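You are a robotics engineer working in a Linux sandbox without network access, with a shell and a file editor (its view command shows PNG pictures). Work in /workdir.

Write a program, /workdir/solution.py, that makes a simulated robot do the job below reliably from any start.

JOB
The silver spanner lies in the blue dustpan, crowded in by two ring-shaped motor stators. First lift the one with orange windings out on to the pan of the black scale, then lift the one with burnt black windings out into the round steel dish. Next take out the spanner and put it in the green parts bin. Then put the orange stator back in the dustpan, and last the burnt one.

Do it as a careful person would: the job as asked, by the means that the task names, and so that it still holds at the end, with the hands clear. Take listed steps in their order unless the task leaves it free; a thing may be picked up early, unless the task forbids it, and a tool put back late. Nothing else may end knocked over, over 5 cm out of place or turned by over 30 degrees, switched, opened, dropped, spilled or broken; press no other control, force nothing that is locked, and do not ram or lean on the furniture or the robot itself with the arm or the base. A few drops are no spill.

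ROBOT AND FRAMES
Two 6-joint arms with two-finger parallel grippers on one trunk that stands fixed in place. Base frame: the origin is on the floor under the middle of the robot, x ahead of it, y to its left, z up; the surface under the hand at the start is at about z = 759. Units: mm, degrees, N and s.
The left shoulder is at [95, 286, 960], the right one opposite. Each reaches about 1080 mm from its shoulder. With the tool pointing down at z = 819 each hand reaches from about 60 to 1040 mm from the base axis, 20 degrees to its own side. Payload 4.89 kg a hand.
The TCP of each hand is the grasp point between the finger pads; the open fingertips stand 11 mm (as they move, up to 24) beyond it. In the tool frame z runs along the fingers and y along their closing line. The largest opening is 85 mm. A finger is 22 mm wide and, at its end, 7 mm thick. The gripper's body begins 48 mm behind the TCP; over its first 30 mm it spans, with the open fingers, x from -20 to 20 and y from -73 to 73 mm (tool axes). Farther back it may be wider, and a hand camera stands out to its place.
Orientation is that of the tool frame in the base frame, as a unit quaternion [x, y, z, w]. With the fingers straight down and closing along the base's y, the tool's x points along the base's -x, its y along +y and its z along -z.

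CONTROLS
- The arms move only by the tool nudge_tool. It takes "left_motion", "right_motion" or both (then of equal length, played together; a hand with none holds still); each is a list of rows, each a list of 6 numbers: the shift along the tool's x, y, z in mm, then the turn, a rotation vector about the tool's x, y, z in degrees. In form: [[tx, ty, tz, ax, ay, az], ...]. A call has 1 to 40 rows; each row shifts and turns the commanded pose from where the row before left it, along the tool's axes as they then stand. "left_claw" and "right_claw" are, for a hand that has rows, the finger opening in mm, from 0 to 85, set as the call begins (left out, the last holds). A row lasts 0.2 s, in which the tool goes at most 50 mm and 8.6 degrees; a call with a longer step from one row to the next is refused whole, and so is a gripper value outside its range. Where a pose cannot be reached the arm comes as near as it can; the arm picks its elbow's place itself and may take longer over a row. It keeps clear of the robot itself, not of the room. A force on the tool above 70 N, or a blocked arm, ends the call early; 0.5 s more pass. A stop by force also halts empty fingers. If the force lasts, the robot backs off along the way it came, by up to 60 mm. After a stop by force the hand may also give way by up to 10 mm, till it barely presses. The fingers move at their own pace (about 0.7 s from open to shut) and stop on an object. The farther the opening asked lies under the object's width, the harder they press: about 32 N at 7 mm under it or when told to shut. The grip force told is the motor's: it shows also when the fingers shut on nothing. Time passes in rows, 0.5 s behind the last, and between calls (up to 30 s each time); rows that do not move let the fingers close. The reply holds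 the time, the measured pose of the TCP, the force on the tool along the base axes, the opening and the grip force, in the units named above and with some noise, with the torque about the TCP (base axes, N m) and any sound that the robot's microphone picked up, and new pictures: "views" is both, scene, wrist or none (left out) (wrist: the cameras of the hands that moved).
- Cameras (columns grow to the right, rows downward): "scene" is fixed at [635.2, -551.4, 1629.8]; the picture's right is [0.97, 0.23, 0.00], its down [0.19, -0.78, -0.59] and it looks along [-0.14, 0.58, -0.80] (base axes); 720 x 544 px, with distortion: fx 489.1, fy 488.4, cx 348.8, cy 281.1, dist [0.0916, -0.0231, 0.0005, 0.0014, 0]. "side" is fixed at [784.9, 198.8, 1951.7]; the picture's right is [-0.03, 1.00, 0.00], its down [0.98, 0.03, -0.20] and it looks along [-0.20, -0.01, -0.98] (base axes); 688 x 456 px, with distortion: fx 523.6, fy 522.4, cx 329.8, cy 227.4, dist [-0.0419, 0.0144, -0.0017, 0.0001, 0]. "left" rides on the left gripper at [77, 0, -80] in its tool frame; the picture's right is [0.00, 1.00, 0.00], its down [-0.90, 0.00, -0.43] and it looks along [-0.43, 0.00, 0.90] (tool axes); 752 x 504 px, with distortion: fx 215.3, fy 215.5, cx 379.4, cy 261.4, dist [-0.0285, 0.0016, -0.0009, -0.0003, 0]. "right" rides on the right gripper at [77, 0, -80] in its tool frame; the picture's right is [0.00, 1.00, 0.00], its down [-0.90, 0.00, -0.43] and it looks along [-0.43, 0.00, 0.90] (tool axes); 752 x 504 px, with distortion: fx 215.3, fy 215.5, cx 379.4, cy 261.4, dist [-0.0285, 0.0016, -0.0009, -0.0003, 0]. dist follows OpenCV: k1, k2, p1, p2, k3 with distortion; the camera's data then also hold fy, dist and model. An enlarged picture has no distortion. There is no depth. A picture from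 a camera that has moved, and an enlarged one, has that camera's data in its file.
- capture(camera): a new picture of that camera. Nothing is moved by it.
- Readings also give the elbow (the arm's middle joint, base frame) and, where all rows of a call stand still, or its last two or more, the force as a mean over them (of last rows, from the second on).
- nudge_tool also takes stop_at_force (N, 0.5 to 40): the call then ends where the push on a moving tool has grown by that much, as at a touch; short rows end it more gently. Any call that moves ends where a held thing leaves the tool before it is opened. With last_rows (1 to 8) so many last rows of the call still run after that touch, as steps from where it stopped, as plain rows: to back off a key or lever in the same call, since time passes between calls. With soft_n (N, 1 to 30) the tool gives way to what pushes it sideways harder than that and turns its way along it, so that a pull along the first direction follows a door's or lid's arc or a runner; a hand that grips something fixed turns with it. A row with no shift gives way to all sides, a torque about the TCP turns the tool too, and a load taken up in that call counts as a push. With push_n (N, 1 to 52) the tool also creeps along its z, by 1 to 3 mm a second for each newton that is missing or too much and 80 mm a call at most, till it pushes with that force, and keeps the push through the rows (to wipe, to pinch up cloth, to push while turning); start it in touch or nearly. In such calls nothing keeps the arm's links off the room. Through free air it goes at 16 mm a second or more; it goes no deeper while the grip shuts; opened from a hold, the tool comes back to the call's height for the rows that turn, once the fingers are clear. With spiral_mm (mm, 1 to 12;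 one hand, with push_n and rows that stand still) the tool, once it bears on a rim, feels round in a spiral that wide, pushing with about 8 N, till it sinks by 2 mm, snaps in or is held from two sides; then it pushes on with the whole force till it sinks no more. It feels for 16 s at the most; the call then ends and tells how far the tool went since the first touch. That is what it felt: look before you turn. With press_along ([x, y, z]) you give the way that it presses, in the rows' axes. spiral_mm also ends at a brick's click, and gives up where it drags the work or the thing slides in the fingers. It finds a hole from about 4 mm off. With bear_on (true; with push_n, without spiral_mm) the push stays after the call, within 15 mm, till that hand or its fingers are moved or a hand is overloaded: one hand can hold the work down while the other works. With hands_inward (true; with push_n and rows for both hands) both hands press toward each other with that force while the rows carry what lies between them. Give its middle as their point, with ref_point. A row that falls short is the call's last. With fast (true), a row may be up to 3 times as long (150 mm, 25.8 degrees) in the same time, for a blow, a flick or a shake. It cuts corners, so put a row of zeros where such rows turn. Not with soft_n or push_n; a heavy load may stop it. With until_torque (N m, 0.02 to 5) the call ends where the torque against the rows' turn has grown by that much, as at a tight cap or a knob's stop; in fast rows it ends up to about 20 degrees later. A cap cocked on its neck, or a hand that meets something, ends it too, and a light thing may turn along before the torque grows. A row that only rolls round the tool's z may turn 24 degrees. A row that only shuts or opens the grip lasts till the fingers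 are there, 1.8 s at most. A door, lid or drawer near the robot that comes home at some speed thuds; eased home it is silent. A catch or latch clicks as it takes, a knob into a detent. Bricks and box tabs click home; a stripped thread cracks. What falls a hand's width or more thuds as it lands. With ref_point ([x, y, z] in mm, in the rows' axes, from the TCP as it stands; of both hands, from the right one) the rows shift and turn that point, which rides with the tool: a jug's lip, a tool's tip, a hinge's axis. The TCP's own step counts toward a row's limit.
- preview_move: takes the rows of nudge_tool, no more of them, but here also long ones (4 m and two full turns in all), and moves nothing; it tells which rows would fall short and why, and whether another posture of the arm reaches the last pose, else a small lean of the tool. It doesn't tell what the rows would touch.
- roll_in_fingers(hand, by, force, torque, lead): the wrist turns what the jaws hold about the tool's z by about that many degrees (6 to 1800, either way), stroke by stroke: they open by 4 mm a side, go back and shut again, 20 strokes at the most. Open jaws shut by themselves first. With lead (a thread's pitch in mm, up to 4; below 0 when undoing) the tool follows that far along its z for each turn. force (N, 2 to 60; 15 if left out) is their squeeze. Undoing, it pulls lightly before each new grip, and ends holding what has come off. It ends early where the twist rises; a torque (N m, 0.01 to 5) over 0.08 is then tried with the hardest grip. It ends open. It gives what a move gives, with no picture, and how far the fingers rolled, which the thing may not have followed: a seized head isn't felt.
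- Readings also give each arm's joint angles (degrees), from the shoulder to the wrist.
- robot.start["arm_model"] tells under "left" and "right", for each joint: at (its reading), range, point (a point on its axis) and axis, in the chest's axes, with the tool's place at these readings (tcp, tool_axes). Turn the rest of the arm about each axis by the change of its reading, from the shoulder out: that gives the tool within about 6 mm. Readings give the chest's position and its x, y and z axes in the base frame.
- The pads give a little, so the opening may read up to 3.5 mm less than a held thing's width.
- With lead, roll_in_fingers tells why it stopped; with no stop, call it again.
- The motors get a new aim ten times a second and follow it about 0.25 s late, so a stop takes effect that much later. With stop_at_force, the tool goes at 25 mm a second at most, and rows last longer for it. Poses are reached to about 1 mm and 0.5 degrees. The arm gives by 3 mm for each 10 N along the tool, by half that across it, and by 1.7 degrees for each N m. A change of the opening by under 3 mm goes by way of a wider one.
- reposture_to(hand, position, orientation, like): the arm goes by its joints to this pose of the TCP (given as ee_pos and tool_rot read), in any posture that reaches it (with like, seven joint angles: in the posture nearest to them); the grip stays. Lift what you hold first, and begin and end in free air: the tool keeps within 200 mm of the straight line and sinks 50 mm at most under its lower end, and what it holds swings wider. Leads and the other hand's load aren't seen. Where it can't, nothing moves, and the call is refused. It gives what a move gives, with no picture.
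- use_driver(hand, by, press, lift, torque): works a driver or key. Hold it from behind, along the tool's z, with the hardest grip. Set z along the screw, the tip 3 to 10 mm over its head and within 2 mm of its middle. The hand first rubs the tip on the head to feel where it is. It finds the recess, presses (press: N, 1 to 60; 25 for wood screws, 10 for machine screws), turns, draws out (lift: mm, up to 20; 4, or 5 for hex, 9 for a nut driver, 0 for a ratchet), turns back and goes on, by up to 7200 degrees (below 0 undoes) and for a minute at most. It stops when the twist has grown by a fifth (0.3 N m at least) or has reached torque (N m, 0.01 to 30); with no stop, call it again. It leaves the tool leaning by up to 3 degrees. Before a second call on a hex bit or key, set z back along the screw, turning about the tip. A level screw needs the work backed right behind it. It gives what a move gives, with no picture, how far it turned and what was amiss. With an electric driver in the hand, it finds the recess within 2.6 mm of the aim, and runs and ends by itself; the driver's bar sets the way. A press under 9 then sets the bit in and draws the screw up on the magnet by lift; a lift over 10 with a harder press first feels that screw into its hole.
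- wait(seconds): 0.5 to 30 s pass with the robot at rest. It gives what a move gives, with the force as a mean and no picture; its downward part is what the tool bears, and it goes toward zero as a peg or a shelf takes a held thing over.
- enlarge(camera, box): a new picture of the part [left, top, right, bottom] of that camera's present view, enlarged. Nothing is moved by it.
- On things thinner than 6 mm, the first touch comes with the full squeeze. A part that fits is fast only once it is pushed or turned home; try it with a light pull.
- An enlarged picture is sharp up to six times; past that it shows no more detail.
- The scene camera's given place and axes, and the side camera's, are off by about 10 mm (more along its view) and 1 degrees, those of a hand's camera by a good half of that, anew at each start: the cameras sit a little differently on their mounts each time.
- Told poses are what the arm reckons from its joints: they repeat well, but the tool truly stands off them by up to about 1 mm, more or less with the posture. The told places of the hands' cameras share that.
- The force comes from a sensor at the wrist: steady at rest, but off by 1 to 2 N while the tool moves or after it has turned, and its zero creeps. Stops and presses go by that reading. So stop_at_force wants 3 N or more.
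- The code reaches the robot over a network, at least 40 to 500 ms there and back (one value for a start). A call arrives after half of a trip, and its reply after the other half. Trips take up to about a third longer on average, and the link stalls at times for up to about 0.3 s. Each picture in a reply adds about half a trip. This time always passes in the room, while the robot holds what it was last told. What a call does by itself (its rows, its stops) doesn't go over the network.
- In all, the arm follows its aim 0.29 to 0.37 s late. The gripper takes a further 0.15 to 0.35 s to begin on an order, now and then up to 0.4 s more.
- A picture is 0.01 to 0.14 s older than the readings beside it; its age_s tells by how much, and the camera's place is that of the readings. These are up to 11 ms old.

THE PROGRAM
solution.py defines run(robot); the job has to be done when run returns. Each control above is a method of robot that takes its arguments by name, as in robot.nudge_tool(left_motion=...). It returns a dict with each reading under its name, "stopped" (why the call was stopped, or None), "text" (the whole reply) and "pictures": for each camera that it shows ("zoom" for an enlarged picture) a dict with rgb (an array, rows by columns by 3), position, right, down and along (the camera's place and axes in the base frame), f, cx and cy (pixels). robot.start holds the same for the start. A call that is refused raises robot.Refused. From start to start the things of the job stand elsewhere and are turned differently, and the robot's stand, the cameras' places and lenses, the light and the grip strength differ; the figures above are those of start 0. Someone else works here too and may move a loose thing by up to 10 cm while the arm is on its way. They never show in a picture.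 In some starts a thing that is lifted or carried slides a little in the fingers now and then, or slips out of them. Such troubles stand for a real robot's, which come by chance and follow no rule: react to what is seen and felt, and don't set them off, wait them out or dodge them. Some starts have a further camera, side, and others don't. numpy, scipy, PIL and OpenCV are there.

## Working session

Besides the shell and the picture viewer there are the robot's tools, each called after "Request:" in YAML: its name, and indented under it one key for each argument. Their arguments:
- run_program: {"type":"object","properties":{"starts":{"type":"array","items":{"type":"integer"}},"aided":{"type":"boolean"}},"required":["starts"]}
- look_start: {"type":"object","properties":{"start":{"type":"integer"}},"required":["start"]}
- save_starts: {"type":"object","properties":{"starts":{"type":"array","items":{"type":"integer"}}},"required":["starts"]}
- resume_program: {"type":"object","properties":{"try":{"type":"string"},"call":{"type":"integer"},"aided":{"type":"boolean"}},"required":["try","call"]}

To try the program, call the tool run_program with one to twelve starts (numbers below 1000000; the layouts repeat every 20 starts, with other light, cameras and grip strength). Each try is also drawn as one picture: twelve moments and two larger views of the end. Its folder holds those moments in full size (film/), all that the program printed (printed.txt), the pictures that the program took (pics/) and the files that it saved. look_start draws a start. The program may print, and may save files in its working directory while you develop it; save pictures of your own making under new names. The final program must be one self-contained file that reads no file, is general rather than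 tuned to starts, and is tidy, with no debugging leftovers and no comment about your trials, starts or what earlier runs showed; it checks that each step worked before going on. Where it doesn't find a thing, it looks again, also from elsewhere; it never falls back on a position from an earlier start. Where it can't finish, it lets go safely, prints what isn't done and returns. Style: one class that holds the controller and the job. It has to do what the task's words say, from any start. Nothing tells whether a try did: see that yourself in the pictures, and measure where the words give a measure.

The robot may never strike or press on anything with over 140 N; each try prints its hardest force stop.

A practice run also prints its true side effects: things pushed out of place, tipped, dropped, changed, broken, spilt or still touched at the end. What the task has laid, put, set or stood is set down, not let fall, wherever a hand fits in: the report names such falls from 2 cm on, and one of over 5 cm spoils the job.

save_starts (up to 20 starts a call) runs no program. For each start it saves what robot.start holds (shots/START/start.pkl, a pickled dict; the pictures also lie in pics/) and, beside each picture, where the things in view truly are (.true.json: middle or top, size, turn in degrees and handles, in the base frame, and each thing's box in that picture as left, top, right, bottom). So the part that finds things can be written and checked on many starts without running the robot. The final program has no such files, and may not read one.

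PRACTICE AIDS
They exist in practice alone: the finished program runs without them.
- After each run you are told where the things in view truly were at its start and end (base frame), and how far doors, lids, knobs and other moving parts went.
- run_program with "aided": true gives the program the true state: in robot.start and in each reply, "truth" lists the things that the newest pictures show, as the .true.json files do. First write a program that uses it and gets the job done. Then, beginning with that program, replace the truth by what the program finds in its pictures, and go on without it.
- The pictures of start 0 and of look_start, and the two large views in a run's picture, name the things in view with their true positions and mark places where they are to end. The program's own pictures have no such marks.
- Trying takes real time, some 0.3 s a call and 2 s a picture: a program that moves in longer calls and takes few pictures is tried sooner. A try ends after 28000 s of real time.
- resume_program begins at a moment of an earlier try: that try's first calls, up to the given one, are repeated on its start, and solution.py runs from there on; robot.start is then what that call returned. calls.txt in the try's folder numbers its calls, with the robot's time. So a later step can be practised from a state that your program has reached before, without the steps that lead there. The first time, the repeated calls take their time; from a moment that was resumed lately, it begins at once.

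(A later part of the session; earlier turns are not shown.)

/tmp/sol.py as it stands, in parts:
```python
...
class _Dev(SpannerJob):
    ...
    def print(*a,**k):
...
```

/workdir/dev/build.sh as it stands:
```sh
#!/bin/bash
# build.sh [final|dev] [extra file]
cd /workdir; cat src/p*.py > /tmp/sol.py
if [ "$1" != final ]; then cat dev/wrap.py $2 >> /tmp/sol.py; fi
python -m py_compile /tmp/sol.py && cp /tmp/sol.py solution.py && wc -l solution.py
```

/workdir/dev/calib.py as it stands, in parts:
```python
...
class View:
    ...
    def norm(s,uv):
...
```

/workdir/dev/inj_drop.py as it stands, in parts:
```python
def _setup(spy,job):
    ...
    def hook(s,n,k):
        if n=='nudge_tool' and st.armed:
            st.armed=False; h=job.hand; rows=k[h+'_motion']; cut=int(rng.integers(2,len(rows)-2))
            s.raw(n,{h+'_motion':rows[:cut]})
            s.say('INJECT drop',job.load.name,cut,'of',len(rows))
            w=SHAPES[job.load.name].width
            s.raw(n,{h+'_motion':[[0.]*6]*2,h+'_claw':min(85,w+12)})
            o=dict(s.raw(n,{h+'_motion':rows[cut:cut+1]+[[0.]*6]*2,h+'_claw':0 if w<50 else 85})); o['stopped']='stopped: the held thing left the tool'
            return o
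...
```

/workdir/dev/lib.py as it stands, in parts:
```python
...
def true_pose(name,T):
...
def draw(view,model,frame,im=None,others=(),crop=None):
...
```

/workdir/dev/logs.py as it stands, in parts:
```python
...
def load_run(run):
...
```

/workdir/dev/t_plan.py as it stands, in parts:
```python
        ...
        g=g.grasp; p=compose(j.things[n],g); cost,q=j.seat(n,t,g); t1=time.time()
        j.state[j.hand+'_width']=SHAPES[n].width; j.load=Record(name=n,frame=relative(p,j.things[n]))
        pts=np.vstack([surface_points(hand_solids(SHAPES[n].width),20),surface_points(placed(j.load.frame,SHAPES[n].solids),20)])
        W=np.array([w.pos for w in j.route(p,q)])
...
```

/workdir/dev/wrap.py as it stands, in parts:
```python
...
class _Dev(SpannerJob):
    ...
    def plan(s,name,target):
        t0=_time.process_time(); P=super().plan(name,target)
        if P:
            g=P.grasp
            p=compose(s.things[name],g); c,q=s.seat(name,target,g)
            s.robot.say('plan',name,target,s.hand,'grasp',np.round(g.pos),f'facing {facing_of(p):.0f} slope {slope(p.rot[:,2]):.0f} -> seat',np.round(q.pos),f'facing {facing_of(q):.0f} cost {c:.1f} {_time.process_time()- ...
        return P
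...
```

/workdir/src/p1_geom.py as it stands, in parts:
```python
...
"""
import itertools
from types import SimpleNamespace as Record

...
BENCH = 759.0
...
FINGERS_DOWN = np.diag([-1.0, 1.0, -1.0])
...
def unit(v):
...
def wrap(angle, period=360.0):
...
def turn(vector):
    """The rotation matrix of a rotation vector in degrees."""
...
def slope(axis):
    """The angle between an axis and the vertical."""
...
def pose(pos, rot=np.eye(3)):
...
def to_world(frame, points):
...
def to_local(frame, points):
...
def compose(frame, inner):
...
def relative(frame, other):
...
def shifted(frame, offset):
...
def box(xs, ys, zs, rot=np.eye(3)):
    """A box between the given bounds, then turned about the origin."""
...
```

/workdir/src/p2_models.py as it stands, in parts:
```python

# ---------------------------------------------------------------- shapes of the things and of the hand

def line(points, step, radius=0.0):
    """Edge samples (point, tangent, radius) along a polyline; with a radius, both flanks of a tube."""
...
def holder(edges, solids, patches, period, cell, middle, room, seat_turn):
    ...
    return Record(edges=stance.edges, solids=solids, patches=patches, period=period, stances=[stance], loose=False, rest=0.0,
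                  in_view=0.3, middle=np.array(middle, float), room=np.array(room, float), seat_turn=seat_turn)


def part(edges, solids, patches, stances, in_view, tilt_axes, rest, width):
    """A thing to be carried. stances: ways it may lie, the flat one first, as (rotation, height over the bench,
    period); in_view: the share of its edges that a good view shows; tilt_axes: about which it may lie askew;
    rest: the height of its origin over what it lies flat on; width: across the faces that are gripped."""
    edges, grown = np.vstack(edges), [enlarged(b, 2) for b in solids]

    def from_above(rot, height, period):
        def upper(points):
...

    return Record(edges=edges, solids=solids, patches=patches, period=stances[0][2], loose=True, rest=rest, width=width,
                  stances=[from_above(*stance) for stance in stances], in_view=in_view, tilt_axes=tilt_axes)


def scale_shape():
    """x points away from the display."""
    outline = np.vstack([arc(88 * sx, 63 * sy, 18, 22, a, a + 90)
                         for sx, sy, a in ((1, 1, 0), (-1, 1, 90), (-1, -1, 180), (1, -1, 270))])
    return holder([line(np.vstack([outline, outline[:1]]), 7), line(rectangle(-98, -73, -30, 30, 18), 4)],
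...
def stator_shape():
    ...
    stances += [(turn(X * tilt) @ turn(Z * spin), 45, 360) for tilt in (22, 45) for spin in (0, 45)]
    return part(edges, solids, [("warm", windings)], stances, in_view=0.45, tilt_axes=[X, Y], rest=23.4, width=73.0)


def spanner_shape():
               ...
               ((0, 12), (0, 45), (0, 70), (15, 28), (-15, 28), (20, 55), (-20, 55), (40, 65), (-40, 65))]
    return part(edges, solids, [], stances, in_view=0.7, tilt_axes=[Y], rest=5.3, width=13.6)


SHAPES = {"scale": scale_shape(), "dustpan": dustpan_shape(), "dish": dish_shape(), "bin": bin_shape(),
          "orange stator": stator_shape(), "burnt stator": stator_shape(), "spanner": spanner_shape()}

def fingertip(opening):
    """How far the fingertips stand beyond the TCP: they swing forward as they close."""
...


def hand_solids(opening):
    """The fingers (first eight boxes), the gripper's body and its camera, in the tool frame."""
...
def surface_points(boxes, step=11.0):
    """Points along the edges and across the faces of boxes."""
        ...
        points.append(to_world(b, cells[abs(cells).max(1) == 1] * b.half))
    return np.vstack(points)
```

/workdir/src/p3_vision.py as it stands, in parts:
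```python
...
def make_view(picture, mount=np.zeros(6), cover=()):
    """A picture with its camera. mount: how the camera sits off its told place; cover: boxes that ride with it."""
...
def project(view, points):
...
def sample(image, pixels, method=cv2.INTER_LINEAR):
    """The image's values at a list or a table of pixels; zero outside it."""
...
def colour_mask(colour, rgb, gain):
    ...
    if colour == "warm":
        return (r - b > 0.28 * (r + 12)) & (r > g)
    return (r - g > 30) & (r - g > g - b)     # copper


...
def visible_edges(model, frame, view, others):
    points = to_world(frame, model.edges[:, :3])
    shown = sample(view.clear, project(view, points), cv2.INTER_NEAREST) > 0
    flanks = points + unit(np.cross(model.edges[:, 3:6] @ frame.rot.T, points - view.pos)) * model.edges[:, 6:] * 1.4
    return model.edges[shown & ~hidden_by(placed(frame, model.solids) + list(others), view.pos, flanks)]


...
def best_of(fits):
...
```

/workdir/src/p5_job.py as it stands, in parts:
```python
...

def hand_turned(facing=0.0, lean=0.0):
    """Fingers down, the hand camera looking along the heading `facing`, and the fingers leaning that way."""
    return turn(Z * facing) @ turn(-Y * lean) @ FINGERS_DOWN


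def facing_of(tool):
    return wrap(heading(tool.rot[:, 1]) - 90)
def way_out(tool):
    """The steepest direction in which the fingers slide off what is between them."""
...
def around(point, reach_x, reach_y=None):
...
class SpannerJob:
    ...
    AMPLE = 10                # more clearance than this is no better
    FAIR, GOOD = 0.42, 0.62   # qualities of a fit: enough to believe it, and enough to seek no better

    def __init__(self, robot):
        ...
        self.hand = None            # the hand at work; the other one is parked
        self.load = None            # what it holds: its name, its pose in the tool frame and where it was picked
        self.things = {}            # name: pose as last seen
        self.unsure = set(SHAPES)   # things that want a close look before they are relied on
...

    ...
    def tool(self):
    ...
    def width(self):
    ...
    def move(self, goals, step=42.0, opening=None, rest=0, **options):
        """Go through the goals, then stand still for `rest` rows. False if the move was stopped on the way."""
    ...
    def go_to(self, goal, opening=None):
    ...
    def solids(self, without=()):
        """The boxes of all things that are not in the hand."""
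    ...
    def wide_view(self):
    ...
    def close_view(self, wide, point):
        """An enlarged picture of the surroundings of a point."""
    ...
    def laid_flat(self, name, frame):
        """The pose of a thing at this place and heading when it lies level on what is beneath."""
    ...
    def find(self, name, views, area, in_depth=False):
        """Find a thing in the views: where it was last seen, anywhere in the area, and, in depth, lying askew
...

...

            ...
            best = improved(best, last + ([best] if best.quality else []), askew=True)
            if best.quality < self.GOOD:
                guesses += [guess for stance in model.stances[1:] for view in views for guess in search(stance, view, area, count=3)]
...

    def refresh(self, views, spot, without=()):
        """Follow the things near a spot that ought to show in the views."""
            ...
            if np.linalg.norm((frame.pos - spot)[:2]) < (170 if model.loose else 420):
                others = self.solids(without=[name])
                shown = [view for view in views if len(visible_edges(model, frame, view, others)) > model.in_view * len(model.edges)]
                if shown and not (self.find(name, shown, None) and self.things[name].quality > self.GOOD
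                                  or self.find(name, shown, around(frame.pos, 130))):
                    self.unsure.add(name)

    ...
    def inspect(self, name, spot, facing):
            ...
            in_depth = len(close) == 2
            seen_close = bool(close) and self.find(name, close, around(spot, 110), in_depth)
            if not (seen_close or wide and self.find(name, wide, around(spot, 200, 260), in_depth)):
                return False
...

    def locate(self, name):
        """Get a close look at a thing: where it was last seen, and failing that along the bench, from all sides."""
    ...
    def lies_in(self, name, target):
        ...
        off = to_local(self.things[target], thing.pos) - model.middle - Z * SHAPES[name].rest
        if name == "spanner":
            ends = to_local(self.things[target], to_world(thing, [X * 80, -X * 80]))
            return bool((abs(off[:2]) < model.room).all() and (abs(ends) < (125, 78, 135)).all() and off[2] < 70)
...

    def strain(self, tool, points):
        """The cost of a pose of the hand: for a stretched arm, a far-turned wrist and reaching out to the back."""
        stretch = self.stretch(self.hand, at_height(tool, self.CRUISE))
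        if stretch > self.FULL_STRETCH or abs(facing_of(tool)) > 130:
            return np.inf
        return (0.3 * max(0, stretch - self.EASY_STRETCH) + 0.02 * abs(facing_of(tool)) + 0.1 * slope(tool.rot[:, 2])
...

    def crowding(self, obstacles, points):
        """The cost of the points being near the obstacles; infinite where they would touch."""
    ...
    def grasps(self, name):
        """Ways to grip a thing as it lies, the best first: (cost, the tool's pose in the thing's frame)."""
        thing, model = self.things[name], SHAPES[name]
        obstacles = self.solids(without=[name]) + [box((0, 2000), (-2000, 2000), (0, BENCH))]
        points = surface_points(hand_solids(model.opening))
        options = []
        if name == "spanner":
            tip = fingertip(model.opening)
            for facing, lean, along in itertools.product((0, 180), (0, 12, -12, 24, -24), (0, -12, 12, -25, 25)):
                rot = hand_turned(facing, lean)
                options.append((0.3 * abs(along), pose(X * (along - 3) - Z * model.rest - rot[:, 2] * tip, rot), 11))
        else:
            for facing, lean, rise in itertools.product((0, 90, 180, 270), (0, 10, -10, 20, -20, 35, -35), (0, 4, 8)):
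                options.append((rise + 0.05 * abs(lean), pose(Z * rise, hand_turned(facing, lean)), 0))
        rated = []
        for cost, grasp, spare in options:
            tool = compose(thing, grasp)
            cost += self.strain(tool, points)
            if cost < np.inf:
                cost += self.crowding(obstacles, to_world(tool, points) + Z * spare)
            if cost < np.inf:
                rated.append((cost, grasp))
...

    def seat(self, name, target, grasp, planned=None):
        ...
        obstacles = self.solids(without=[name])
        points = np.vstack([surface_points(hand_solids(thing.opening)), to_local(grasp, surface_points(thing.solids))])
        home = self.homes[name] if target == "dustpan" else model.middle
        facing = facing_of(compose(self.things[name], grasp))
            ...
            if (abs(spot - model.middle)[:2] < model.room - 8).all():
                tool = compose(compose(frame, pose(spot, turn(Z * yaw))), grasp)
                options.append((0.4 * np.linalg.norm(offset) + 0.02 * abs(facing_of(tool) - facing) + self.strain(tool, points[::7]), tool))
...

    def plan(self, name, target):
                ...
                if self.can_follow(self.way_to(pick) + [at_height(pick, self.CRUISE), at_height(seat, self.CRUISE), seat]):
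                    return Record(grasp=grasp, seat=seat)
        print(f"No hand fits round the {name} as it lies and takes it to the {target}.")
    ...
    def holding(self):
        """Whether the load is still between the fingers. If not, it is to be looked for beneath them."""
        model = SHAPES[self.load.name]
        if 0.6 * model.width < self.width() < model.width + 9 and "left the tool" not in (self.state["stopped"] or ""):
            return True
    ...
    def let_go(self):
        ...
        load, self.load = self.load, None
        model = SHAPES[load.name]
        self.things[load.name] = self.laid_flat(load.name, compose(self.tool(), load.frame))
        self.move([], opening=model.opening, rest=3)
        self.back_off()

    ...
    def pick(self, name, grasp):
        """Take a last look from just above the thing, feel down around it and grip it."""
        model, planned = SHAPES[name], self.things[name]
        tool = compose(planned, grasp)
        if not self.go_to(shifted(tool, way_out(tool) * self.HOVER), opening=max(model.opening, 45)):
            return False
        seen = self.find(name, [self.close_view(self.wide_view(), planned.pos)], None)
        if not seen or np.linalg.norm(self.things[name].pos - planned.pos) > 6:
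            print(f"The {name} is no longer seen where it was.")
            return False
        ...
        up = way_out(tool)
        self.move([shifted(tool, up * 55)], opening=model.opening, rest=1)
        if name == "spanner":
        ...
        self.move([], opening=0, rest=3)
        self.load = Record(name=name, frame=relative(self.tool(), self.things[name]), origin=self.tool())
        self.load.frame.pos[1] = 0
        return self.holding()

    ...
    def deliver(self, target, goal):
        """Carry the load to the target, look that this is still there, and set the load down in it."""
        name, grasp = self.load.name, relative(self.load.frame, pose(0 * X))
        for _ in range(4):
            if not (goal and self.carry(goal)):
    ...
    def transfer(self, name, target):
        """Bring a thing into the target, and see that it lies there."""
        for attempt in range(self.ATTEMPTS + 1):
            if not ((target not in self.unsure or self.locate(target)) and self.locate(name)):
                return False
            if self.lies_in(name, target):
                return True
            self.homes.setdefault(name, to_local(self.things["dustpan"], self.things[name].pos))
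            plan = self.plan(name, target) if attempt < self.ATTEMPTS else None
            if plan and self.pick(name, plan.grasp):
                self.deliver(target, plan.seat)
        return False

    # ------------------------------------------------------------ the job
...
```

```bash
cd /workdir && python - <<'E'
import re
p='src/p3_vision.py'; s=open(p).read()
s=s.replace("return (r - b > 0.28 * (r + 12)) & (r > g)","return (r - b > 0.2 * (r + 12)) & (r > 0.92 * g)")
open(p,'w').write(s)
p='src/p5_job.py'; s=open(p).read()
s=s.replace("FAIR, GOOD = 0.42, 0.62","FAIR, GOOD = 0.42, 0.58")
open(p,'w').write(s)
E
cat > /tmp/t22.py <<'E'
import sys,os; sys.path.insert(0,'dev')
from logs import *
class R: start={}
class J(SpannerJob):
    def match(s,*a): f=super().match(*a); s.q.append(f); return f
n='spanner'; m=SHAPES[n]; ims=[]
for run in sys.argv[2:]:
    A=load_run(run); done=set()
    D=[(A[k-1],A[k]) for k in range(len(A)) if A[k].kind=='enlarge' and A[k].width>80]
    for (wa,a),(wb,b) in zip(D,D[1:]):
        if b.i-a.i!=3 or np.linalg.norm(a.tool.pos-b.tool.pos)<85 or abs(a.tool.pos[2]-b.tool.pos[2])>3: continue
        mid=(a.tool.pos+b.tool.pos)/2+[10,0,0]
        c=np.array(a.T[n]['centre']); key=tuple(np.round(mid[:2]/100))
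        if np.linalg.norm((c-mid)[:2])<330 or key in done: continue
        done.add(key); out=f'{run[-3:]} {a.i}'
        for V,ar in(([make_view(*a.args),make_view(*b.args)],around(mid,110)),([make_view(*wa.args),make_view(*wb.args)],around(mid,200,260))):
            j=J(R); j.q=[]; j.things={k:true_pose(k,a.T) for k in SHAPES if k!=n}
            t0=time.time(); ok=j.find(n,V,ar,True); f=best_of(j.q)
            out+=f' | {ok:d} q {f.quality:.2f} e {np.linalg.norm(f.pos-c):.0f} z {f.pos[2]-BENCH:.0f} t {slope(f.rot[:,2]):.0f} {time.time()-t0:.1f}s'
            if f.quality>.45 and np.linalg.norm(f.pos-c)>15:
                im=draw(V[0],m,f,others=j.solids(without=[n])); p=project(V[0],f.pos).astype(int); r=int(V[0].focus[0]*130/np.linalg.norm(f.pos-V[0].pos))
                im=cv2.getRectSubPix(im,(2*r,int(1.44*r)),tuple(map(float,p))); im=cv2.resize(im,(400,288)); cv2.putText(im,f'{f.quality:.2f} t{slope(f.rot[:,2]):.0f}',(5,25),0,.8,(0,0,255),2); ims.append((f.quality,im))
        print(out,flush=True)
ims.sort(key=lambda x:-x[0])
if ims: cv2.imwrite(sys.argv[1],mos([i for q,i in ims[:12]],4,400))
E
(python /tmp/t22.py view/f1.png 009_start102 009_start111 010_start120 > /tmp/o1.txt &  python /tmp/t22.py view/f2.png 009_start118 010_start133 008_start105 > /tmp/o2.txt; wait); cat /tmp/o1.txt /tmp/o2.txt
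```

```text
102 79 | 0 q 0.28 e 286 z 41 t 4 7.1s | 1 q 0.46 e 160 z 42 t 42 13.4s
102 126 | 0 q 0.36 e 906 z 68 t 27 10.5s | 1 q 0.58 e 1019 z 62 t 41 18.8s
102 145 | 0 q 0.38 e 589 z 55 t 19 8.8s | 0 q 0.39 e 621 z 5 t 0 16.9s
102 171 | 0 q 0.38 e 585 z 68 t 36 7.2s | 1 q 0.49 e 812 z 49 t 42 13.4s
111 134 | 0 q 0.34 e 882 z 59 t 27 7.6s | 1 q 0.61 e 1015 z 67 t 40 12.8s
111 153 | 0 q 0.38 e 584 z 8 t 0 7.0s | 0 q 0.37 e 629 z 5 t 0 17.4s
111 180 | 0 q 0.34 e 525 z 41 t 1 7.7s | 1 q 0.42 e 489 z 81 t 41 14.2s
120 140 | 0 q 0.30 e 271 z 46 t 14 8.3s | 1 q 0.47 e 159 z 43 t 41 15.3s
120 154 | 0 q 0.33 e 556 z 8 t 0 7.8s | 1 q 0.75 e 530 z 65 t 45 14.4s
120 161 | 0 q 0.33 e 384 z 15 t 2 8.2s | 1 q 0.42 e 276 z 70 t 43 15.9s
120 170 | 1 q 0.43 e 698 z 49 t 1 6.9s | 0 q 0.34 e 682 z 18 t 22 13.2s
120 214 | 0 q 0.35 e 558 z 74 t 14 6.7s | 1 q 0.70 e 653 z 69 t 40 14.6s
118 81 | 0 q 0.29 e 461 z 69 t 2 6.9s | 1 q 0.44 e 543 z 76 t 40 13.7s
118 124 | 0 q 0.35 e 883 z 38 t 28 10.1s | 0 q 0.41 e 628 z 5 t 0 17.1s
118 164 | 0 q 0.38 e 661 z 83 t 9 7.7s | 0 q 0.39 e 604 z 5 t 0 15.2s
118 167 | 1 q 0.54 e 480 z 69 t 47 8.2s | 0 q 0.42 e 593 z 73 t 43 13.0s
118 189 | 0 q 0.32 e 601 z 52 t 0 7.3s | 0 q 0.38 e 541 z 66 t 39 12.9s
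133 141 | 0 q 0.34 e 879 z 5 t 0 6.8s | 0 q 0.39 e 1033 z 32 t 12 15.4s
133 160 | 0 q 0.35 e 894 z 110 t 18 9.5s | 0 q 0.40 e 988 z 86 t 6 14.3s
133 180 | 1 q 0.47 e 652 z 34 t 24 7.7s | 1 q 0.43 e 397 z 49 t 41 17.7s
133 183 | 1 q 0.45 e 573 z 54 t 23 7.1s | 0 q 0.40 e 610 z 59 t 40 13.2s
133 205 | 0 q 0.35 e 587 z 8 t 0 7.4s | 1 q 0.66 e 536 z 69 t 40 18.7s
105 140 | 0 q 0.31 e 906 z 66 t 40 7.6s | 0 q 0.31 e 643 z 5 t 0 13.0s
105 160 | 1 q 0.45 e 655 z 27 t 23 6.8s | 0 q 0.41 e 734 z 80 t 42 13.2s
105 163 | 0 q 0.37 e 616 z 62 t 9 7.1s | 0 q 0.39 e 608 z 62 t 40 16.0s
105 166 | 0 q 0.39 e 439 z 60 t 23 8.2s | 1 q 0.54 e 584 z 72 t 46 15.7s
105 185 | 0 q 0.34 e 589 z 63 t 42 7.5s | 1 q 0.65 e 549 z 56 t 40 13.4s
```

```bash
cd /workdir && python -c "
import cv2,numpy as np
a=cv2.imread('view/f1.png');b=cv2.imread('view/f2.png');cv2.imwrite('view/f3.png',np.vstack([a,b]))"
```

```text
(no output)
```

View /workdir/view/f3.png

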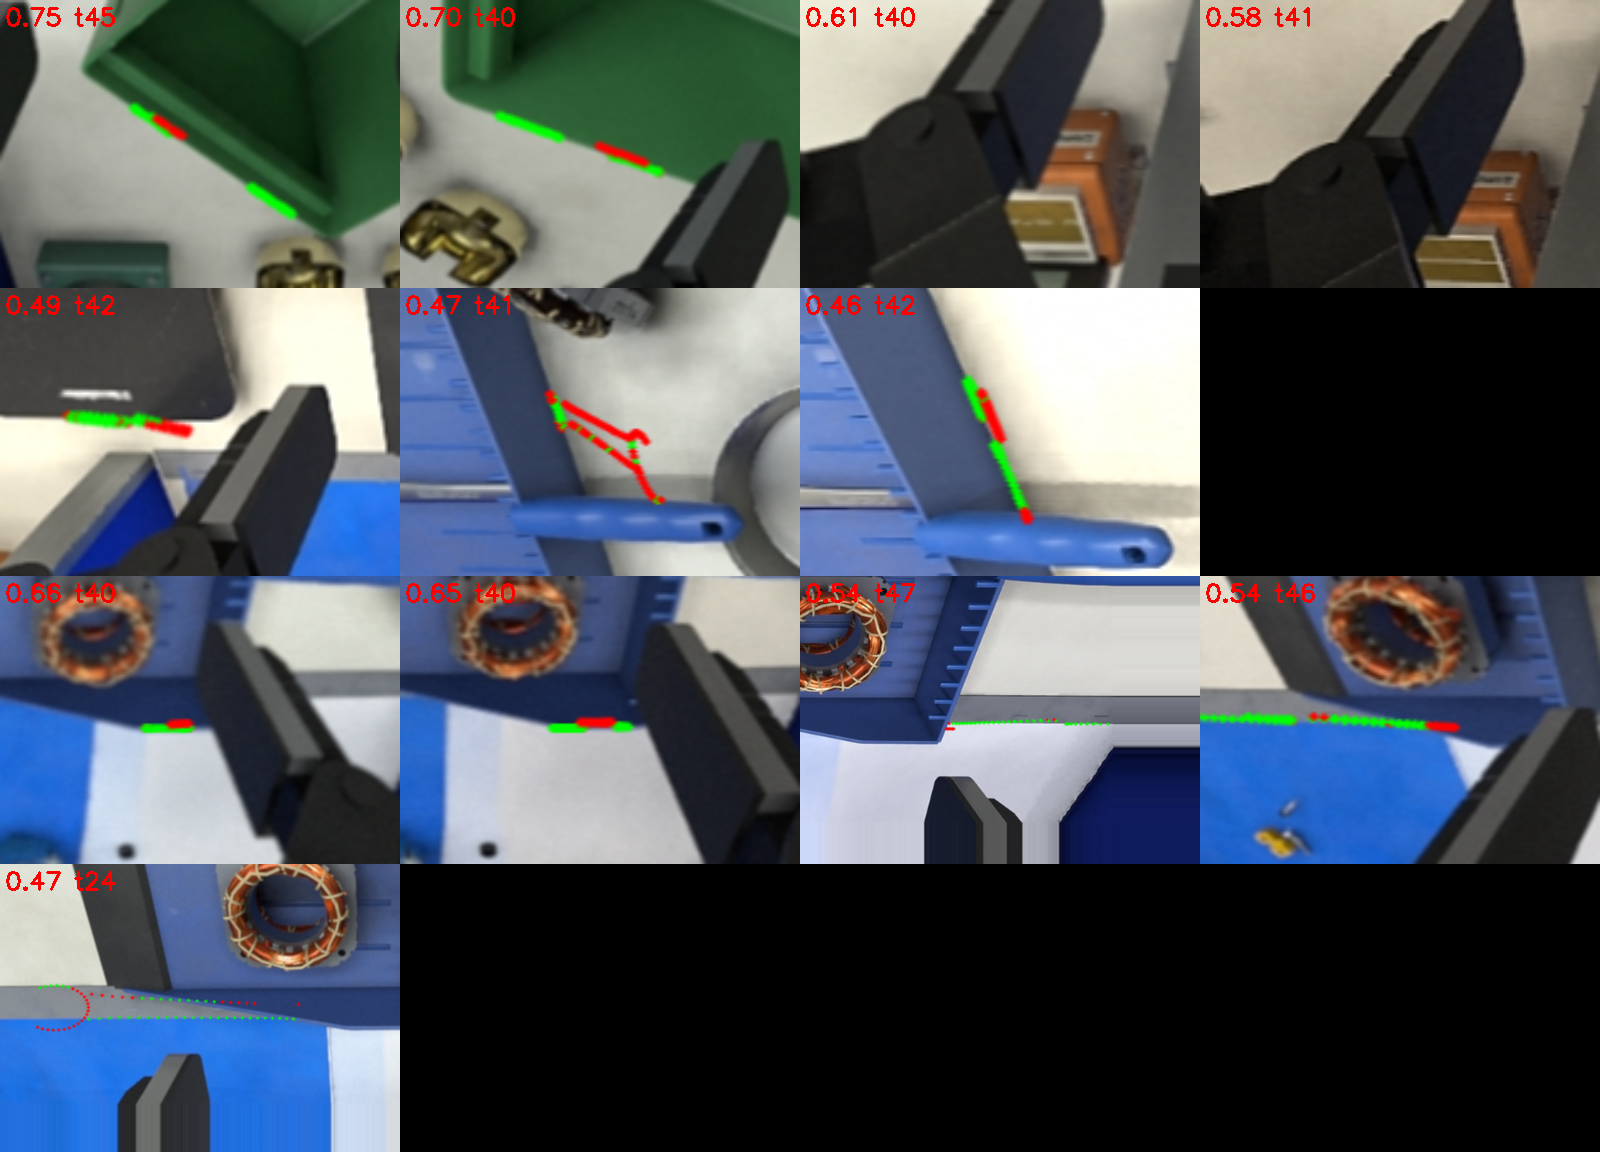

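```bash
cd /workdir && grep -h "find spanner" runs/00[89]*/dev.txt runs/010*/dev.txt | grep -v BAD | awk '{for(i=1;i<=NF;i++) if($i=="q") q=$(i+1); k=($0~/deep/)?"deep":"flat"; n=$0; sub(/.*spanner /,"",n); n=substr(n,1,2); ok=($0~/OK/)?"OK":"MISS"; print n,k,ok,substr(q,1,3)}' | sort | uniq -c; grep -H "find spanner" runs/00[89]*/dev.txt runs/010*/dev.txt | grep deep | grep -E "q 0\.[3-6]" | cut -c1-150 | head -40
```

```text
      6 n1 flat MISS 0.2
      4 n1 flat MISS 0.3
      6 n1 flat OK 0.6
      7 n1 flat OK 0.7
     11 n1 flat OK 0.8
     32 n2 deep OK 0.7
     15 n2 deep OK 0.8
      1 n2 flat MISS 0.4
      6 n2 flat OK 0.4
     48 n2 flat OK 0.5
     47 n2 flat OK 0.6
     10 n2 flat OK 0.7
      2 n4 flat OK 0.4
     16 n4 flat OK 0.5
      5 n4 flat OK 0.6
runs/008_start110/dev.txt:[142  306.4] find spanner n2 deep OK q 0.55 sh 1.00 rival 0.28 tried 5 err [108.7 -24.8  43.5] yaw -173.6 tilt 27 BAD 0.5s
runs/008_start110/dev.txt:[162  357.5] find spanner n2 deep OK q 0.63 sh 0.64 rival 0.47 tried 85 err [125.4 -23.5  12.2] yaw 177.4 tilt 14 BAD 9.9s
runs/008_start110/dev.txt:[172  386.2] find spanner n2 deep OK q 0.65 sh 0.61 rival 0.35 tried 5 err [124.3 -27.9  10.3] yaw 177.8 tilt 12 BAD 0.3s
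runs/008_start110/dev.txt:[212  493.1] find spanner n2 deep OK q 0.65 sh 0.82 rival 0.35 tried 5 err [122.8 -28.4  14.7] yaw 177.0 tilt 11 BAD 0.4s
runs/008_start110/dev.txt:[222  511.6] find spanner n2 deep OK q 0.68 sh 0.63 rival 0.38 tried 5 err [123.5 -37.1   9.2] yaw 178.4 tilt 13 BAD 0.4s
runs/010_start121/dev.txt:[116  216.2] find spanner n2 deep OK q 0.56 rival 0.48 tried 85 err [ 19.1  18.9 -25.7] yaw 166.7 tilt 0 BAD 10.4s
```

```bash
cd /workdir && python - <<'E'
def sub(p,pairs):
    s=open(p).read()
    for a,b in pairs:
        assert s.count(a)==1,(p,a,s.count(a))
        s=s.replace(a,b)
    open(p,'w').write(s)

sub('src/p2_models.py',[
("""                  in_view=0.3, middle=np.array(middle, float), room=np.array(room, float), seat_turn=seat_turn)""",
 """                  in_view=0.3, face_on=0.0, good=0.62, middle=np.array(middle, float), room=np.array(room, float), seat_turn=seat_turn)"""),
("""def part(edges, solids, patches, stances, in_view, tilt_axes, rest, width):
    \"\"\"A thing to be carried. stances: ways it may lie, the flat one first, as (rotation, height over the bench,
    period); in_view: the share of its edges that a good view shows; tilt_axes: about which it may lie askew;
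    rest: the height of its origin over what it lies flat on; width: across the faces that are gripped.\"\"\"
""","""def part(edges, solids, patches, stances, **traits):
    \"\"\"A thing to be carried. stances: ways it may lie, the flat one first, as (rotation, height over the bench,
    period). Its traits are in_view: the share of its edges that a good view shows; face_on: the least cosine
    between its z and a line of sight; good: the quality of fit beyond which no better is sought; tilt_axes:
    about which it may lie askew; rest: the height of its origin over what it lies flat on; grasps.\"\"\"
"""),
("""    return Record(edges=edges, solids=solids, patches=patches, period=stances[0][2], loose=True, rest=rest, width=width,
                  stances=[from_above(*stance) for stance in stances], in_view=in_view, tilt_axes=tilt_axes)
""","""    return Record(edges=edges, solids=solids, patches=patches, period=stances[0][2], loose=True,
                  stances=[from_above(*stance) for stance in stances], **traits)


def grasp_at(tool, opening, width, cost):
    \"\"\"The tool's pose in a thing's frame, the opening on the way in and out, and the width that is gripped.\"\"\"
    return Record(opening=opening, width=width, cost=cost, **vars(tool))
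"""),
("""    return part(edges, solids, [("warm", windings)], stances, in_view=0.45, tilt_axes=[X, Y], rest=23.4, width=73.0)
""","""    grasps = []
    for face, facing in itertools.product((pose(0 * X), pose(0 * X, turn(X * 180))), (0, 90, 180, 270)):
        for rise, lean in itertools.product((0, 4, 8), (0, 10, -10, 20, -20, 35, -35, 45, -45, 55, -55)):
            grasps.append(grasp_at(compose(face, pose(Z * rise, hand_turned(facing, lean))), 85, 73, rise + 0.05 * abs(lean)))
        for rise, side in itertools.product((7, 14), (-1, 1)):
            rot = hand_turned(facing)     # one finger in the bore, the other on a flat of the stack
            grasps.append(grasp_at(compose(face, pose(Z * rise + rot[:, 1] * 28.4 * side, rot)), 30, 16.3, 15 + rise / 2))
    return part(edges, solids, [("warm", windings)], stances, in_view=0.45, face_on=0.0, good=0.58, tilt_axes=[X, Y],
                rest=23.4, grasps=grasps)
"""),
("""    return part(edges, solids, [], stances, in_view=0.7, tilt_axes=[Y], rest=5.3, width=13.6)
""","""    rest, opening, grasps = 5.3, 27, []
    for facing, lean, along in itertools.product((0, 180), (0, 12, -12, 24, -24, 40, -40), (0, -12, 12, -25, 25, -45, 45)):
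        rot = hand_turned(facing, lean)   # the fingertips stand on what the spanner lies on
        tool = pose(X * (along - 3) - Z * rest - rot[:, 2] * fingertip(opening), rot)
        grasps.append(grasp_at(tool, opening, 13.6, 0.3 * abs(along) + 0.3 * max(0, abs(lean) - 24)))
    return part(edges, solids, [], stances, in_view=0.7, face_on=0.5, good=0.66, tilt_axes=[Y], rest=rest, grasps=grasps)
"""),
])
# move the hand before the shapes
s=open('src/p2_models.py').read()
i=s.index('def fingertip'); hand=s[i:]; s=s[:i].rstrip()+'\n'
ht='''def hand_turned(facing=0.0, lean=0.0):
    """Fingers down, the hand camera looking along the heading `facing`, and the fingers leaning that way."""
    return turn(Z * facing) @ turn(-Y * lean) @ FINGERS_DOWN


'''
s=s.replace('''# ---------------------------------------------------------------- shapes of the things and of the hand

''','''# ---------------------------------------------------------------- the hand

'''+ht+hand+'''

# ---------------------------------------------------------------- the things

''')
open('src/p2_models.py','w').write(s)
sub('src/p5_job.py',[(ht,'')])

sub('src/p3_vision.py',[
("""    shown = sample(view.clear, project(view, points), cv2.INTER_NEAREST) > 0
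    flanks""","""    shown = sample(view.clear, project(view, points), cv2.INTER_NEAREST) > 0
    shown &= abs(unit(view.pos - frame.pos) @ frame.rot[:, 2]) >= model.face_on
    flanks"""),
])

sub('src/p5_job.py',[
("""    FAIR, GOOD = 0.42, 0.58   # qualities of a fit: enough to believe it, and enough to seek no better
""","""    FAIR = 0.42               # a fit of lower quality is not believed
"""),
("""        self.load = None            # what it holds: its name, its pose in the tool frame and where it was picked
""","""        self.load = None            # what it holds: its name, the grasp, its pose in the tool frame, where it was picked
"""),
("if best.quality < self.GOOD:","if best.quality < model.good:"),
("""    def refresh(self, views, spot, without=()):""","""    def shows(self, view, name):
        \"\"\"Whether a thing ought to show well in a view, if it is still where it was last seen.\"\"\"
        model = SHAPES[name]
        return len(visible_edges(model, self.things[name], view, self.solids(without=[name]))) > model.in_view * len(model.edges)

    def refresh(self, views, spot, without=()):"""),
("""                others = self.solids(without=[name])
                shown = [view for view in views if len(visible_edges(model, frame, view, others)) > model.in_view * len(model.edges)]
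                if shown and not (self.find(name, shown, None) and self.things[name].quality > self.GOOD
""","""                shown = [view for view in views if self.shows(view, name)]
                if shown and not (self.find(name, shown, None) and self.things[name].quality > model.good
"""),
("""            seen_close = bool(close) and self.find(name, close, around(spot, 110), in_depth)
""","""            seen_close = (bool(close) and self.find(name, close, around(spot, 110), in_depth)
                          and self.things[name].quality > SHAPES[name].good - 0.1)
"""),
("""        if stretch > self.FULL_STRETCH or abs(facing_of(tool)) > 130:
""","""        if stretch > self.FULL_STRETCH or abs(facing_of(tool)) > 130 or -tool.rot[2, 2] < 0.5:
"""),
("""        \"\"\"Ways to grip a thing as it lies, the best first: (cost, the tool's pose in the thing's frame).\"\"\"
        thing, model = self.things[name], SHAPES[name]
        obstacles = self.solids(without=[name]) + [box((0, 2000), (-2000, 2000), (0, BENCH))]
        points = surface_points(hand_solids(model.opening))
        options = []
        if name == "spanner":
            tip = fingertip(model.opening)
            for facing, lean, along in itertools.product((0, 180), (0, 12, -12, 24, -24), (0, -12, 12, -25, 25)):
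                rot = hand_turned(facing, lean)
                options.append((0.3 * abs(along), pose(X * (along - 3) - Z * model.rest - rot[:, 2] * tip, rot), 11))
        else:
            for facing, lean, rise in itertools.product((0, 90, 180, 270), (0, 10, -10, 20, -20, 35, -35), (0, 4, 8)):
                options.append((rise + 0.05 * abs(lean), pose(Z * rise, hand_turned(facing, lean)), 0))
        rated = []
        for cost, grasp, spare in options:
            tool = compose(thing, grasp)
            cost += self.strain(tool, points)
            if cost < np.inf:
                cost += self.crowding(obstacles, to_world(tool, points) + Z * spare)
""","""        \"\"\"The grasps that fit a thing as it lies, the best first, each with its cost.\"\"\"
        obstacles = self.solids(without=[name]) + [box((0, 2000), (-2000, 2000), (0, BENCH))]
        off_the_floor = Z * (11 if name == "spanner" else 0)
        rated = []
        for grasp in SHAPES[name].grasps:
            tool, points = compose(self.things[name], grasp), hand_points(grasp.opening)
            cost = grasp.cost + self.strain(tool, points)
            if cost < np.inf:
                cost += self.crowding(obstacles, to_world(tool, points) + off_the_floor)
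"""),
("""        points = np.vstack([surface_points(hand_solids(thing.opening)), to_local(grasp, surface_points(thing.solids))])
""","""        points = np.vstack([hand_points(grasp.opening), to_local(grasp, surface_points(thing.solids))])
        upright = turn(X * 180 * (grasp.rot[2, 2] > 0))
"""),
("pose(spot, turn(Z * yaw))), grasp)","pose(spot, turn(Z * yaw) @ upright)), grasp)"),
("""        model = SHAPES[self.load.name]
        if 0.6 * model.width < self.width() < model.width + 9 and""","""        width = self.load.grasp.width
        if 0.6 * width < self.width() < width + 9 and"""),
("""        model = SHAPES[load.name]
        self.things[load.name] = self.laid_flat(load.name, compose(self.tool(), load.frame))
        self.move([], opening=model.opening, rest=3)
""","""        self.things[load.name] = self.laid_flat(load.name, compose(self.tool(), load.frame))
        self.move([], opening=load.grasp.opening, rest=3)
"""),
("""        model, planned = SHAPES[name], self.things[name]
        tool = compose(planned, grasp)
        if not self.go_to(shifted(tool, way_out(tool) * self.HOVER), opening=max(model.opening, 45)):
            return False
        seen = self.find(name, [self.close_view(self.wide_view(), planned.pos)], None)
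        if not seen or np.linalg.norm(self.things[name].pos - planned.pos) > 6:
""","""        planned = self.things[name]
        tool = compose(planned, grasp)
        if not self.go_to(shifted(tool, way_out(tool) * self.HOVER), opening=max(grasp.opening, 45)):
            return False
        view = self.close_view(self.wide_view(), planned.pos)
        if self.shows(view, name) and not (self.find(name, [view], None) and np.linalg.norm(self.things[name].pos - planned.pos) < 6):
"""),
("self.move([shifted(tool, up * 55)], opening=model.opening, rest=1)","self.move([shifted(tool, up * 55)], opening=grasp.opening, rest=1)"),
("""        self.load = Record(name=name, frame=relative(self.tool(), self.things[name]), origin=self.tool())
        self.load.frame.pos[1] = 0
""","""        frame = relative(self.tool(), self.things[name])
        frame.pos[1] = to_local(grasp, 0 * X)[1]     # the closing fingers have centred it
        self.load = Record(name=name, frame=frame, origin=self.tool(),
                           grasp=grasp_at(relative(frame, pose(0 * X)), grasp.opening, grasp.width, grasp.cost))
"""),
("""        name, grasp = self.load.name, relative(self.load.frame, pose(0 * X))
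""","""        name, grasp = self.load.name, self.load.grasp
"""),
("""                    return Record(grasp=grasp, seat=seat)""","""                    return Record(grasp=grasp, target=target, seat=seat)"""),
("""        \"\"\"Bring a thing into the target, and see that it lies there.\"\"\"
        for attempt in range(self.ATTEMPTS + 1):
            if not ((target not in self.unsure or self.locate(target)) and self.locate(name)):
                return False
            if self.lies_in(name, target):
                return True
            self.homes.setdefault(name, to_local(self.things["dustpan"], self.things[name].pos))
            plan = self.plan(name, target) if attempt < self.ATTEMPTS else None
            if plan and self.pick(name, plan.grasp):
                self.deliver(target, plan.seat)
        return False
""","""        \"\"\"Bring a thing into the target, and see that it lies there. If no grasp serves at both ends,
        the thing is first laid in the dustpan.\"\"\"
        attempts = self.ATTEMPTS
        while (target not in self.unsure or self.locate(target)) and self.locate(name):
            if self.lies_in(name, target):
                return True
            if attempts <= 0:
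                break
            self.homes.setdefault(name, to_local(self.things["dustpan"], self.things[name].pos))
            plan = self.plan(name, target)
            if not plan and target != "dustpan" and not self.lies_in(name, "dustpan"):
                plan = self.plan(name, "dustpan")
            if plan and self.pick(name, plan.grasp):
                self.deliver(plan.target, plan.seat)
            attempts -= 1 if plan else 4
        return False
"""),
("""        if name == "spanner":
            ends =""","""        if target == "bin":
            ends ="""),
])
sub('src/p2_models.py',[("""    return np.vstack(points)
""","""    return np.vstack(points)


@functools.cache
def hand_points(opening):
    return surface_points(hand_solids(opening))
""")])
sub('src/p1_geom.py',[("import itertools\n","import functools\nimport itertools\n")])
E
python --version; sed -n 1,60p src/p2_models.py; cat dev/t_grip.py | head -30
```

```text
Python 3.13.15

# ---------------------------------------------------------------- the hand

def hand_turned(facing=0.0, lean=0.0):
    """Fingers down, the hand camera looking along the heading `facing`, and the fingers leaning that way."""
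    return turn(Z * facing) @ turn(-Y * lean) @ FINGERS_DOWN


def fingertip(opening):
    """How far the fingertips stand beyond the TCP: they swing forward as they close."""
    link = 57.2
    return 24.0 - link + np.sqrt(link ** 2 - (opening / 2 - 6) ** 2)


def hand_solids(opening):
    """The fingers (first eight boxes), the gripper's body and its camera, in the tool frame."""
    tip, gap = fingertip(opening), opening / 2
    boxes = []
    for side in (-1, 1):
        boxes += [box((-11, 11), (gap * side, (gap + 7) * side), (tip - 37, tip)),
                  box((-11, 11), (gap * side, (gap + 14) * side), (tip - 40, tip - 6)),
                  box((-19, 19), (gap * 0.8 * side, (gap + 20 + 0.12 * opening) * side), (tip - 62, tip - 38)),
                  box((-19, 19), (0, (62 + 0.12 * opening) * side), (-95, tip - 62))]
    return boxes + [box((-34, 34), (-38, 38), (-290, -92)), box((-55, -30), (-17, 17), (-120, -80)),
                    box((30, 96), (-15, 15), (-130, -82))]


def surface_points(boxes, step=11.0):
    """Points along the edges and across the faces of boxes."""
    points = []
    for b in boxes:
        cells = np.array(list(itertools.product(*(np.linspace(-1, 1, 2 + min(int(2 * h / step), 5)) for h in b.half))))
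        points.append(to_world(b, cells[abs(cells).max(1) == 1] * b.half))
    return np.vstack(points)


@functools.cache
def hand_points(opening):
    return surface_points(hand_solids(opening))



# ---------------------------------------------------------------- the things

def line(points, step, radius=0.0):
    """Edge samples (point, tangent, radius) along a polyline; with a radius, both flanks of a tube."""
    points = np.array(points, float)
    along = np.r_[0, np.cumsum(np.linalg.norm(np.diff(points, axis=0), axis=1))]
    count = max(1, round(along[-1] / step))
    at = (np.arange(count) + 0.5) * along[-1] / count
    piece = np.searchsorted(along, at) - 1
    tangents = unit(points[piece + 1] - points[piece])
    samples = points[piece] + tangents * (at - along[piece])[:, None]
    return np.vstack([np.column_stack([samples, tangents, np.full(count, r)]) for r in {radius, -radius}])


def arc(x, y, z, r, start=0, end=360):
    angles = np.radians(np.linspace(start, end, 61))
    return np.column_stack([x + r * np.cos(angles), y + r * np.sin(angles), np.full(61, z)])

import sys; sys.path.insert(0,'dev')
from lib import *
for run in sys.argv[1:]:
    L=pickle.load(open(f'runs/{run}/log.pkl','rb')); T={}; out=[]
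    for i,(n,k,o) in enumerate(L):
        P=dict(T)
        for x in o.get('truth') or []: T[x['name']+('_top' if 'top' in x else '')]=x
        for h in('left','right'):
            if k.get(h+'_claw')==0:
                tool=pose(o[h+'_ee_pos'],Rotation.from_quat(o[h+'_tool_rot']).as_matrix())
                n=min(('rewound stator','burnt stator','spanner'),key=lambda n:np.linalg.norm(T[n]['centre'][:2]-tool.pos[:2]))
                out.append(f"{h[0]}{facing_of(tool):.0f} {n[:2]} {to_local(tool,P[n]['centre'])[1]:.1f}>{to_local(tool,T[n]['centre'])[1]:.1f}")
    print(run,' | '.join(out[:9]))
```

```bash
cd /workdir && python - <<'E'
def sub(p,pairs):
    s=open(p).read()
    for a,b in pairs:
        assert s.count(a)==1,(p,a,s.count(a))
        s=s.replace(a,b)
    open(p,'w').write(s)
sub('src/p2_models.py',[("""        for rise, side in itertools.product((7, 14), (-1, 1)):
            rot = hand_turned(facing)     # one finger in the bore, the other on a flat of the stack
            grasps.append(grasp_at(compose(face, pose(Z * rise + rot[:, 1] * 28.4 * side, rot)), 30, 16.3, 15 + rise / 2))
""","""        for side in (-1, 1):
            rot = hand_turned(facing)     # one finger in the bore, the other on a flat of the stack
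            grasps.append(grasp_at(compose(face, pose(Z * 14 + rot[:, 1] * 28.4 * side, rot)), 30, 16.3, 20))
"""),("""    return surface_points(hand_solids(opening))



""","""    return surface_points(hand_solids(opening))


""")])
sub('dev/inj_drop.py',[("w=SHAPES[job.load.name].width","w=job.load.grasp.width")])
sub('dev/t_plan.py',[("j.state[j.hand+'_width']=SHAPES[n].width; j.load=Record(name=n,","j.state[j.hand+'_width']=g.width; j.load=Record(name=n,grasp=g,"),("hand_solids(SHAPES[n].width)","hand_solids(g.width)")])
sub('dev/wrap.py',[("'grasp',np.round(g.pos),","'grasp',np.round(g.pos),g.opening,")])
E
cat > /tmp/dsub.py <<'E'
def sub(p,pairs):
    s=open(p).read()
    for a,b in pairs:
        assert s.count(a)==1,(p,a,s.count(a))
        s=s.replace(a,b)
    open(p,'w').write(s)
E
cp /tmp/dsub.py dev/dsub.py
(python dev/t_plan.py 0 1 2 3 4 > /tmp/o1.txt 2>&1 & python dev/t_plan.py 5 6 7 8 9 > /tmp/o2.txt 2>&1; wait); cat /tmp/o1.txt /tmp/o2.txt
```

```text
0 r 0/0>0 (18,0) c0 ln37 z844-844 0.4/0.0 | l 0/0>90 (0,0) c4 ln-73 z858-874 2.1/0.0 | l -90/0>-45 (0,0) c5 ln-73 z869-936 1.5/0.0 | r 0/0>0 (50,0) c0 ln7 z828-828 0.2/0.0 | l 90/0>0 (-50,0) c2 ln-73 z874-874 0.5/0.0
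1 r 0/0>0 (18,0) c0 ln37 z844-844 0.4/0.0 | l 0/0>90 (0,0) c4 ln-73 z858-874 2.1/0.0 | l -90/0>-80 (0,0) c5 ln-43 z869-936 2.2/0.0 | r 0/0>0 (50,0) c0 ln7 z828-828 0.2/0.0 | l -90/0>0 (-50,0) c2 ln-73 z874-874 0.6/0.0
2 r 0/0>0 (18,0) c0 ln37 z844-844 0.4/0.0 | l 0/0>0 (0,0) c0 ln-73 z858-858 0.4/0.0 | l -90/0>-32 (0,0) c20 ln7 z873-936 2.0/0.1 | r 0/0>0 (50,0) c0 ln7 z828-828 0.1/0.0 | l 0/0>0 (-50,0) c0 ln-73 z852-858 0.5/0.0
3 r 0/0>0 (18,0) c0 ln37 z828-828 0.3/0.0 | l 0/0>90 (0,0) c4 ln-73 z858-874 2.1/0.0 | l 90/0>31 (0,0) c11 ln-83 z869-934 1.8/0.0 | r 0/0>0 (50,0) c0 ln7 z828-828 0.2/0.0 | l -90/0>0 (-50,0) c2 ln-73 z874-874 0.6/0.0
4 r 0/0>0 (18,0) c0 ln37 z828-828 0.4/0.0 | l 0/0>90 (0,0) c4 ln-73 z858-874 2.1/0.0 | l 90/0>26 (0,0) c5 ln7 z873-936 2.0/0.0 | r 0/0>0 (50,0) c0 ln7 z828-828 0.2/0.0 | l -90/0>0 (-50,0) c2 ln-73 z874-874 0.6/0.0
5 l 0/0>0 (18,0) c0 ln37 z844-844 0.4/0.0 | l 0/0>90 (0,0) c4 ln-83 z858-874 2.1/0.0 | l -90/0>-79 (0,0) c5 ln-83 z869-936 2.1/0.0 | r 0/0>0 (50,0) c1 ln7 z828-828 0.2/0.0 | l 90/0>0 (-50,0) c2 ln-83 z874-874 0.5/0.0
6 l 0/0>0 (18,0) c0 ln37 z844-844 0.4/0.0 | l 0/0>0 (0,0) c0 ln-73 z858-874 0.4/0.0 | l -90/0>-26 (0,0) c5 ln-83 z869-936 1.4/0.0 | r 0/0>0 (50,0) c0 ln7 z828-828 0.2/0.0 | l 0/0>0 (-50,0) c0 ln-73 z866-874 0.6/0.0
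7 l 0/10>0 (18,0) c11 ln57 z832-832 0.6/0.0 | l 0/0>0 (0,0) c0 ln-73 z858-866 0.5/0.0 | l 90/0>23 (0,0) c5 ln-43 z869-936 1.5/0.0 | r 0/20>0 (50,0) c2 ln7 z828-828 0.3/0.0 | l 0/0>0 (-50,0) c0 ln-73 z866-866 0.5/0.0
8 l 0/10>0 (18,0) c1 ln57 z832-832 0.5/0.0 | l 0/0>90 (0,0) c4 ln-53 z858-874 2.1/0.0 | l 90/0>38 (0,0) c5 ln27 z869-936 2.3/0.0 | r 0/10>0 (50,0) c1 ln7 z828-828 0.2/0.0 | l 90/0>0 (-50,0) c2 ln-53 z874-874 0.6/0.0
9 r 0/10>0 (18,0) c1 ln47 z832-832 0.3/0.0 | l 0/0>90 (0,0) c4 ln-73 z858-874 2.1/0.0 | l -90/0>-54 (0,0) c5 ln-83 z869-936 2.3/0.1 | r 0/10>0 (50,0) c1 ln7 z828-828 0.3/0.0 | l 90/0>0 (-50,0) c2 ln-73 z874-874 0.6/0.0
```

```bash
cd /workdir && (python /tmp/t22.py view/f1.png 009_start111 010_start120 > /tmp/o1.txt &  python /tmp/t22.py view/f2.png 010_start133 008_start105 > /tmp/o2.txt; wait); cat /tmp/o1.txt /tmp/o2.txt
```

```text
111 134 | 0 q 0.34 e 882 z 59 t 27 10.9s | 0 q 0.38 e 660 z 5 t 0 16.7s
111 153 | 0 q 0.38 e 584 z 8 t 0 9.1s | 0 q 0.37 e 629 z 5 t 0 14.8s
111 180 | 0 q 0.34 e 525 z 41 t 1 7.4s | 0 q 0.42 e 466 z 72 t 22 15.1s
120 140 | 1 q 0.46 e 282 z 62 t 22 8.1s | 0 q 0.35 e 330 z 62 t 17 13.8s
120 154 | 0 q 0.33 e 556 z 8 t 0 7.6s | 0 q 0.39 e 694 z 5 t 0 12.7s
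120 161 | 0 q 0.33 e 384 z 15 t 2 8.6s | 0 q 0.28 e 303 z 23 t 0 15.4s
120 170 | 1 q 0.43 e 698 z 49 t 1 7.9s | 0 q 0.34 e 682 z 18 t 22 12.6s
120 214 | 0 q 0.35 e 558 z 74 t 14 6.8s | 0 q 0.31 e 556 z 58 t 7 15.9s
133 141 | 0 q 0.34 e 879 z 5 t 0 10.2s | 0 q 0.37 e 1031 z 48 t 9 18.0s
133 160 | 0 q 0.35 e 894 z 110 t 18 9.8s | 0 q 0.36 e 616 z 20 t 1 13.5s
133 180 | 1 q 0.47 e 652 z 34 t 24 7.7s | 0 q 0.39 e 578 z 5 t 0 16.7s
133 183 | 1 q 0.45 e 573 z 54 t 23 7.7s | 0 q 0.32 e 672 z 5 t 0 13.4s
133 205 | 0 q 0.35 e 587 z 8 t 0 7.0s | 0 q 0.32 e 802 z 5 t 0 12.2s
105 140 | 0 q 0.31 e 925 z 70 t 18 8.9s | 0 q 0.31 e 643 z 5 t 0 13.6s
105 160 | 1 q 0.45 e 655 z 27 t 23 9.2s | 0 q 0.36 e 613 z 8 t 0 16.2s
105 163 | 0 q 0.37 e 616 z 62 t 9 6.5s | 0 q 0.32 e 438 z 75 t 17 14.9s
105 166 | 0 q 0.36 e 436 z 47 t 18 6.6s | 0 q 0.35 e 420 z 56 t 24 13.0s
105 185 | 0 q 0.34 e 600 z 8 t 0 6.7s | 0 q 0.35 e 812 z 5 t 0 12.3s
```

```bash
cd /workdir && cp -r src /tmp/src_v2 && dev/build.sh dev dev/inj_drop.py
```

```text
1229 solution.py
```

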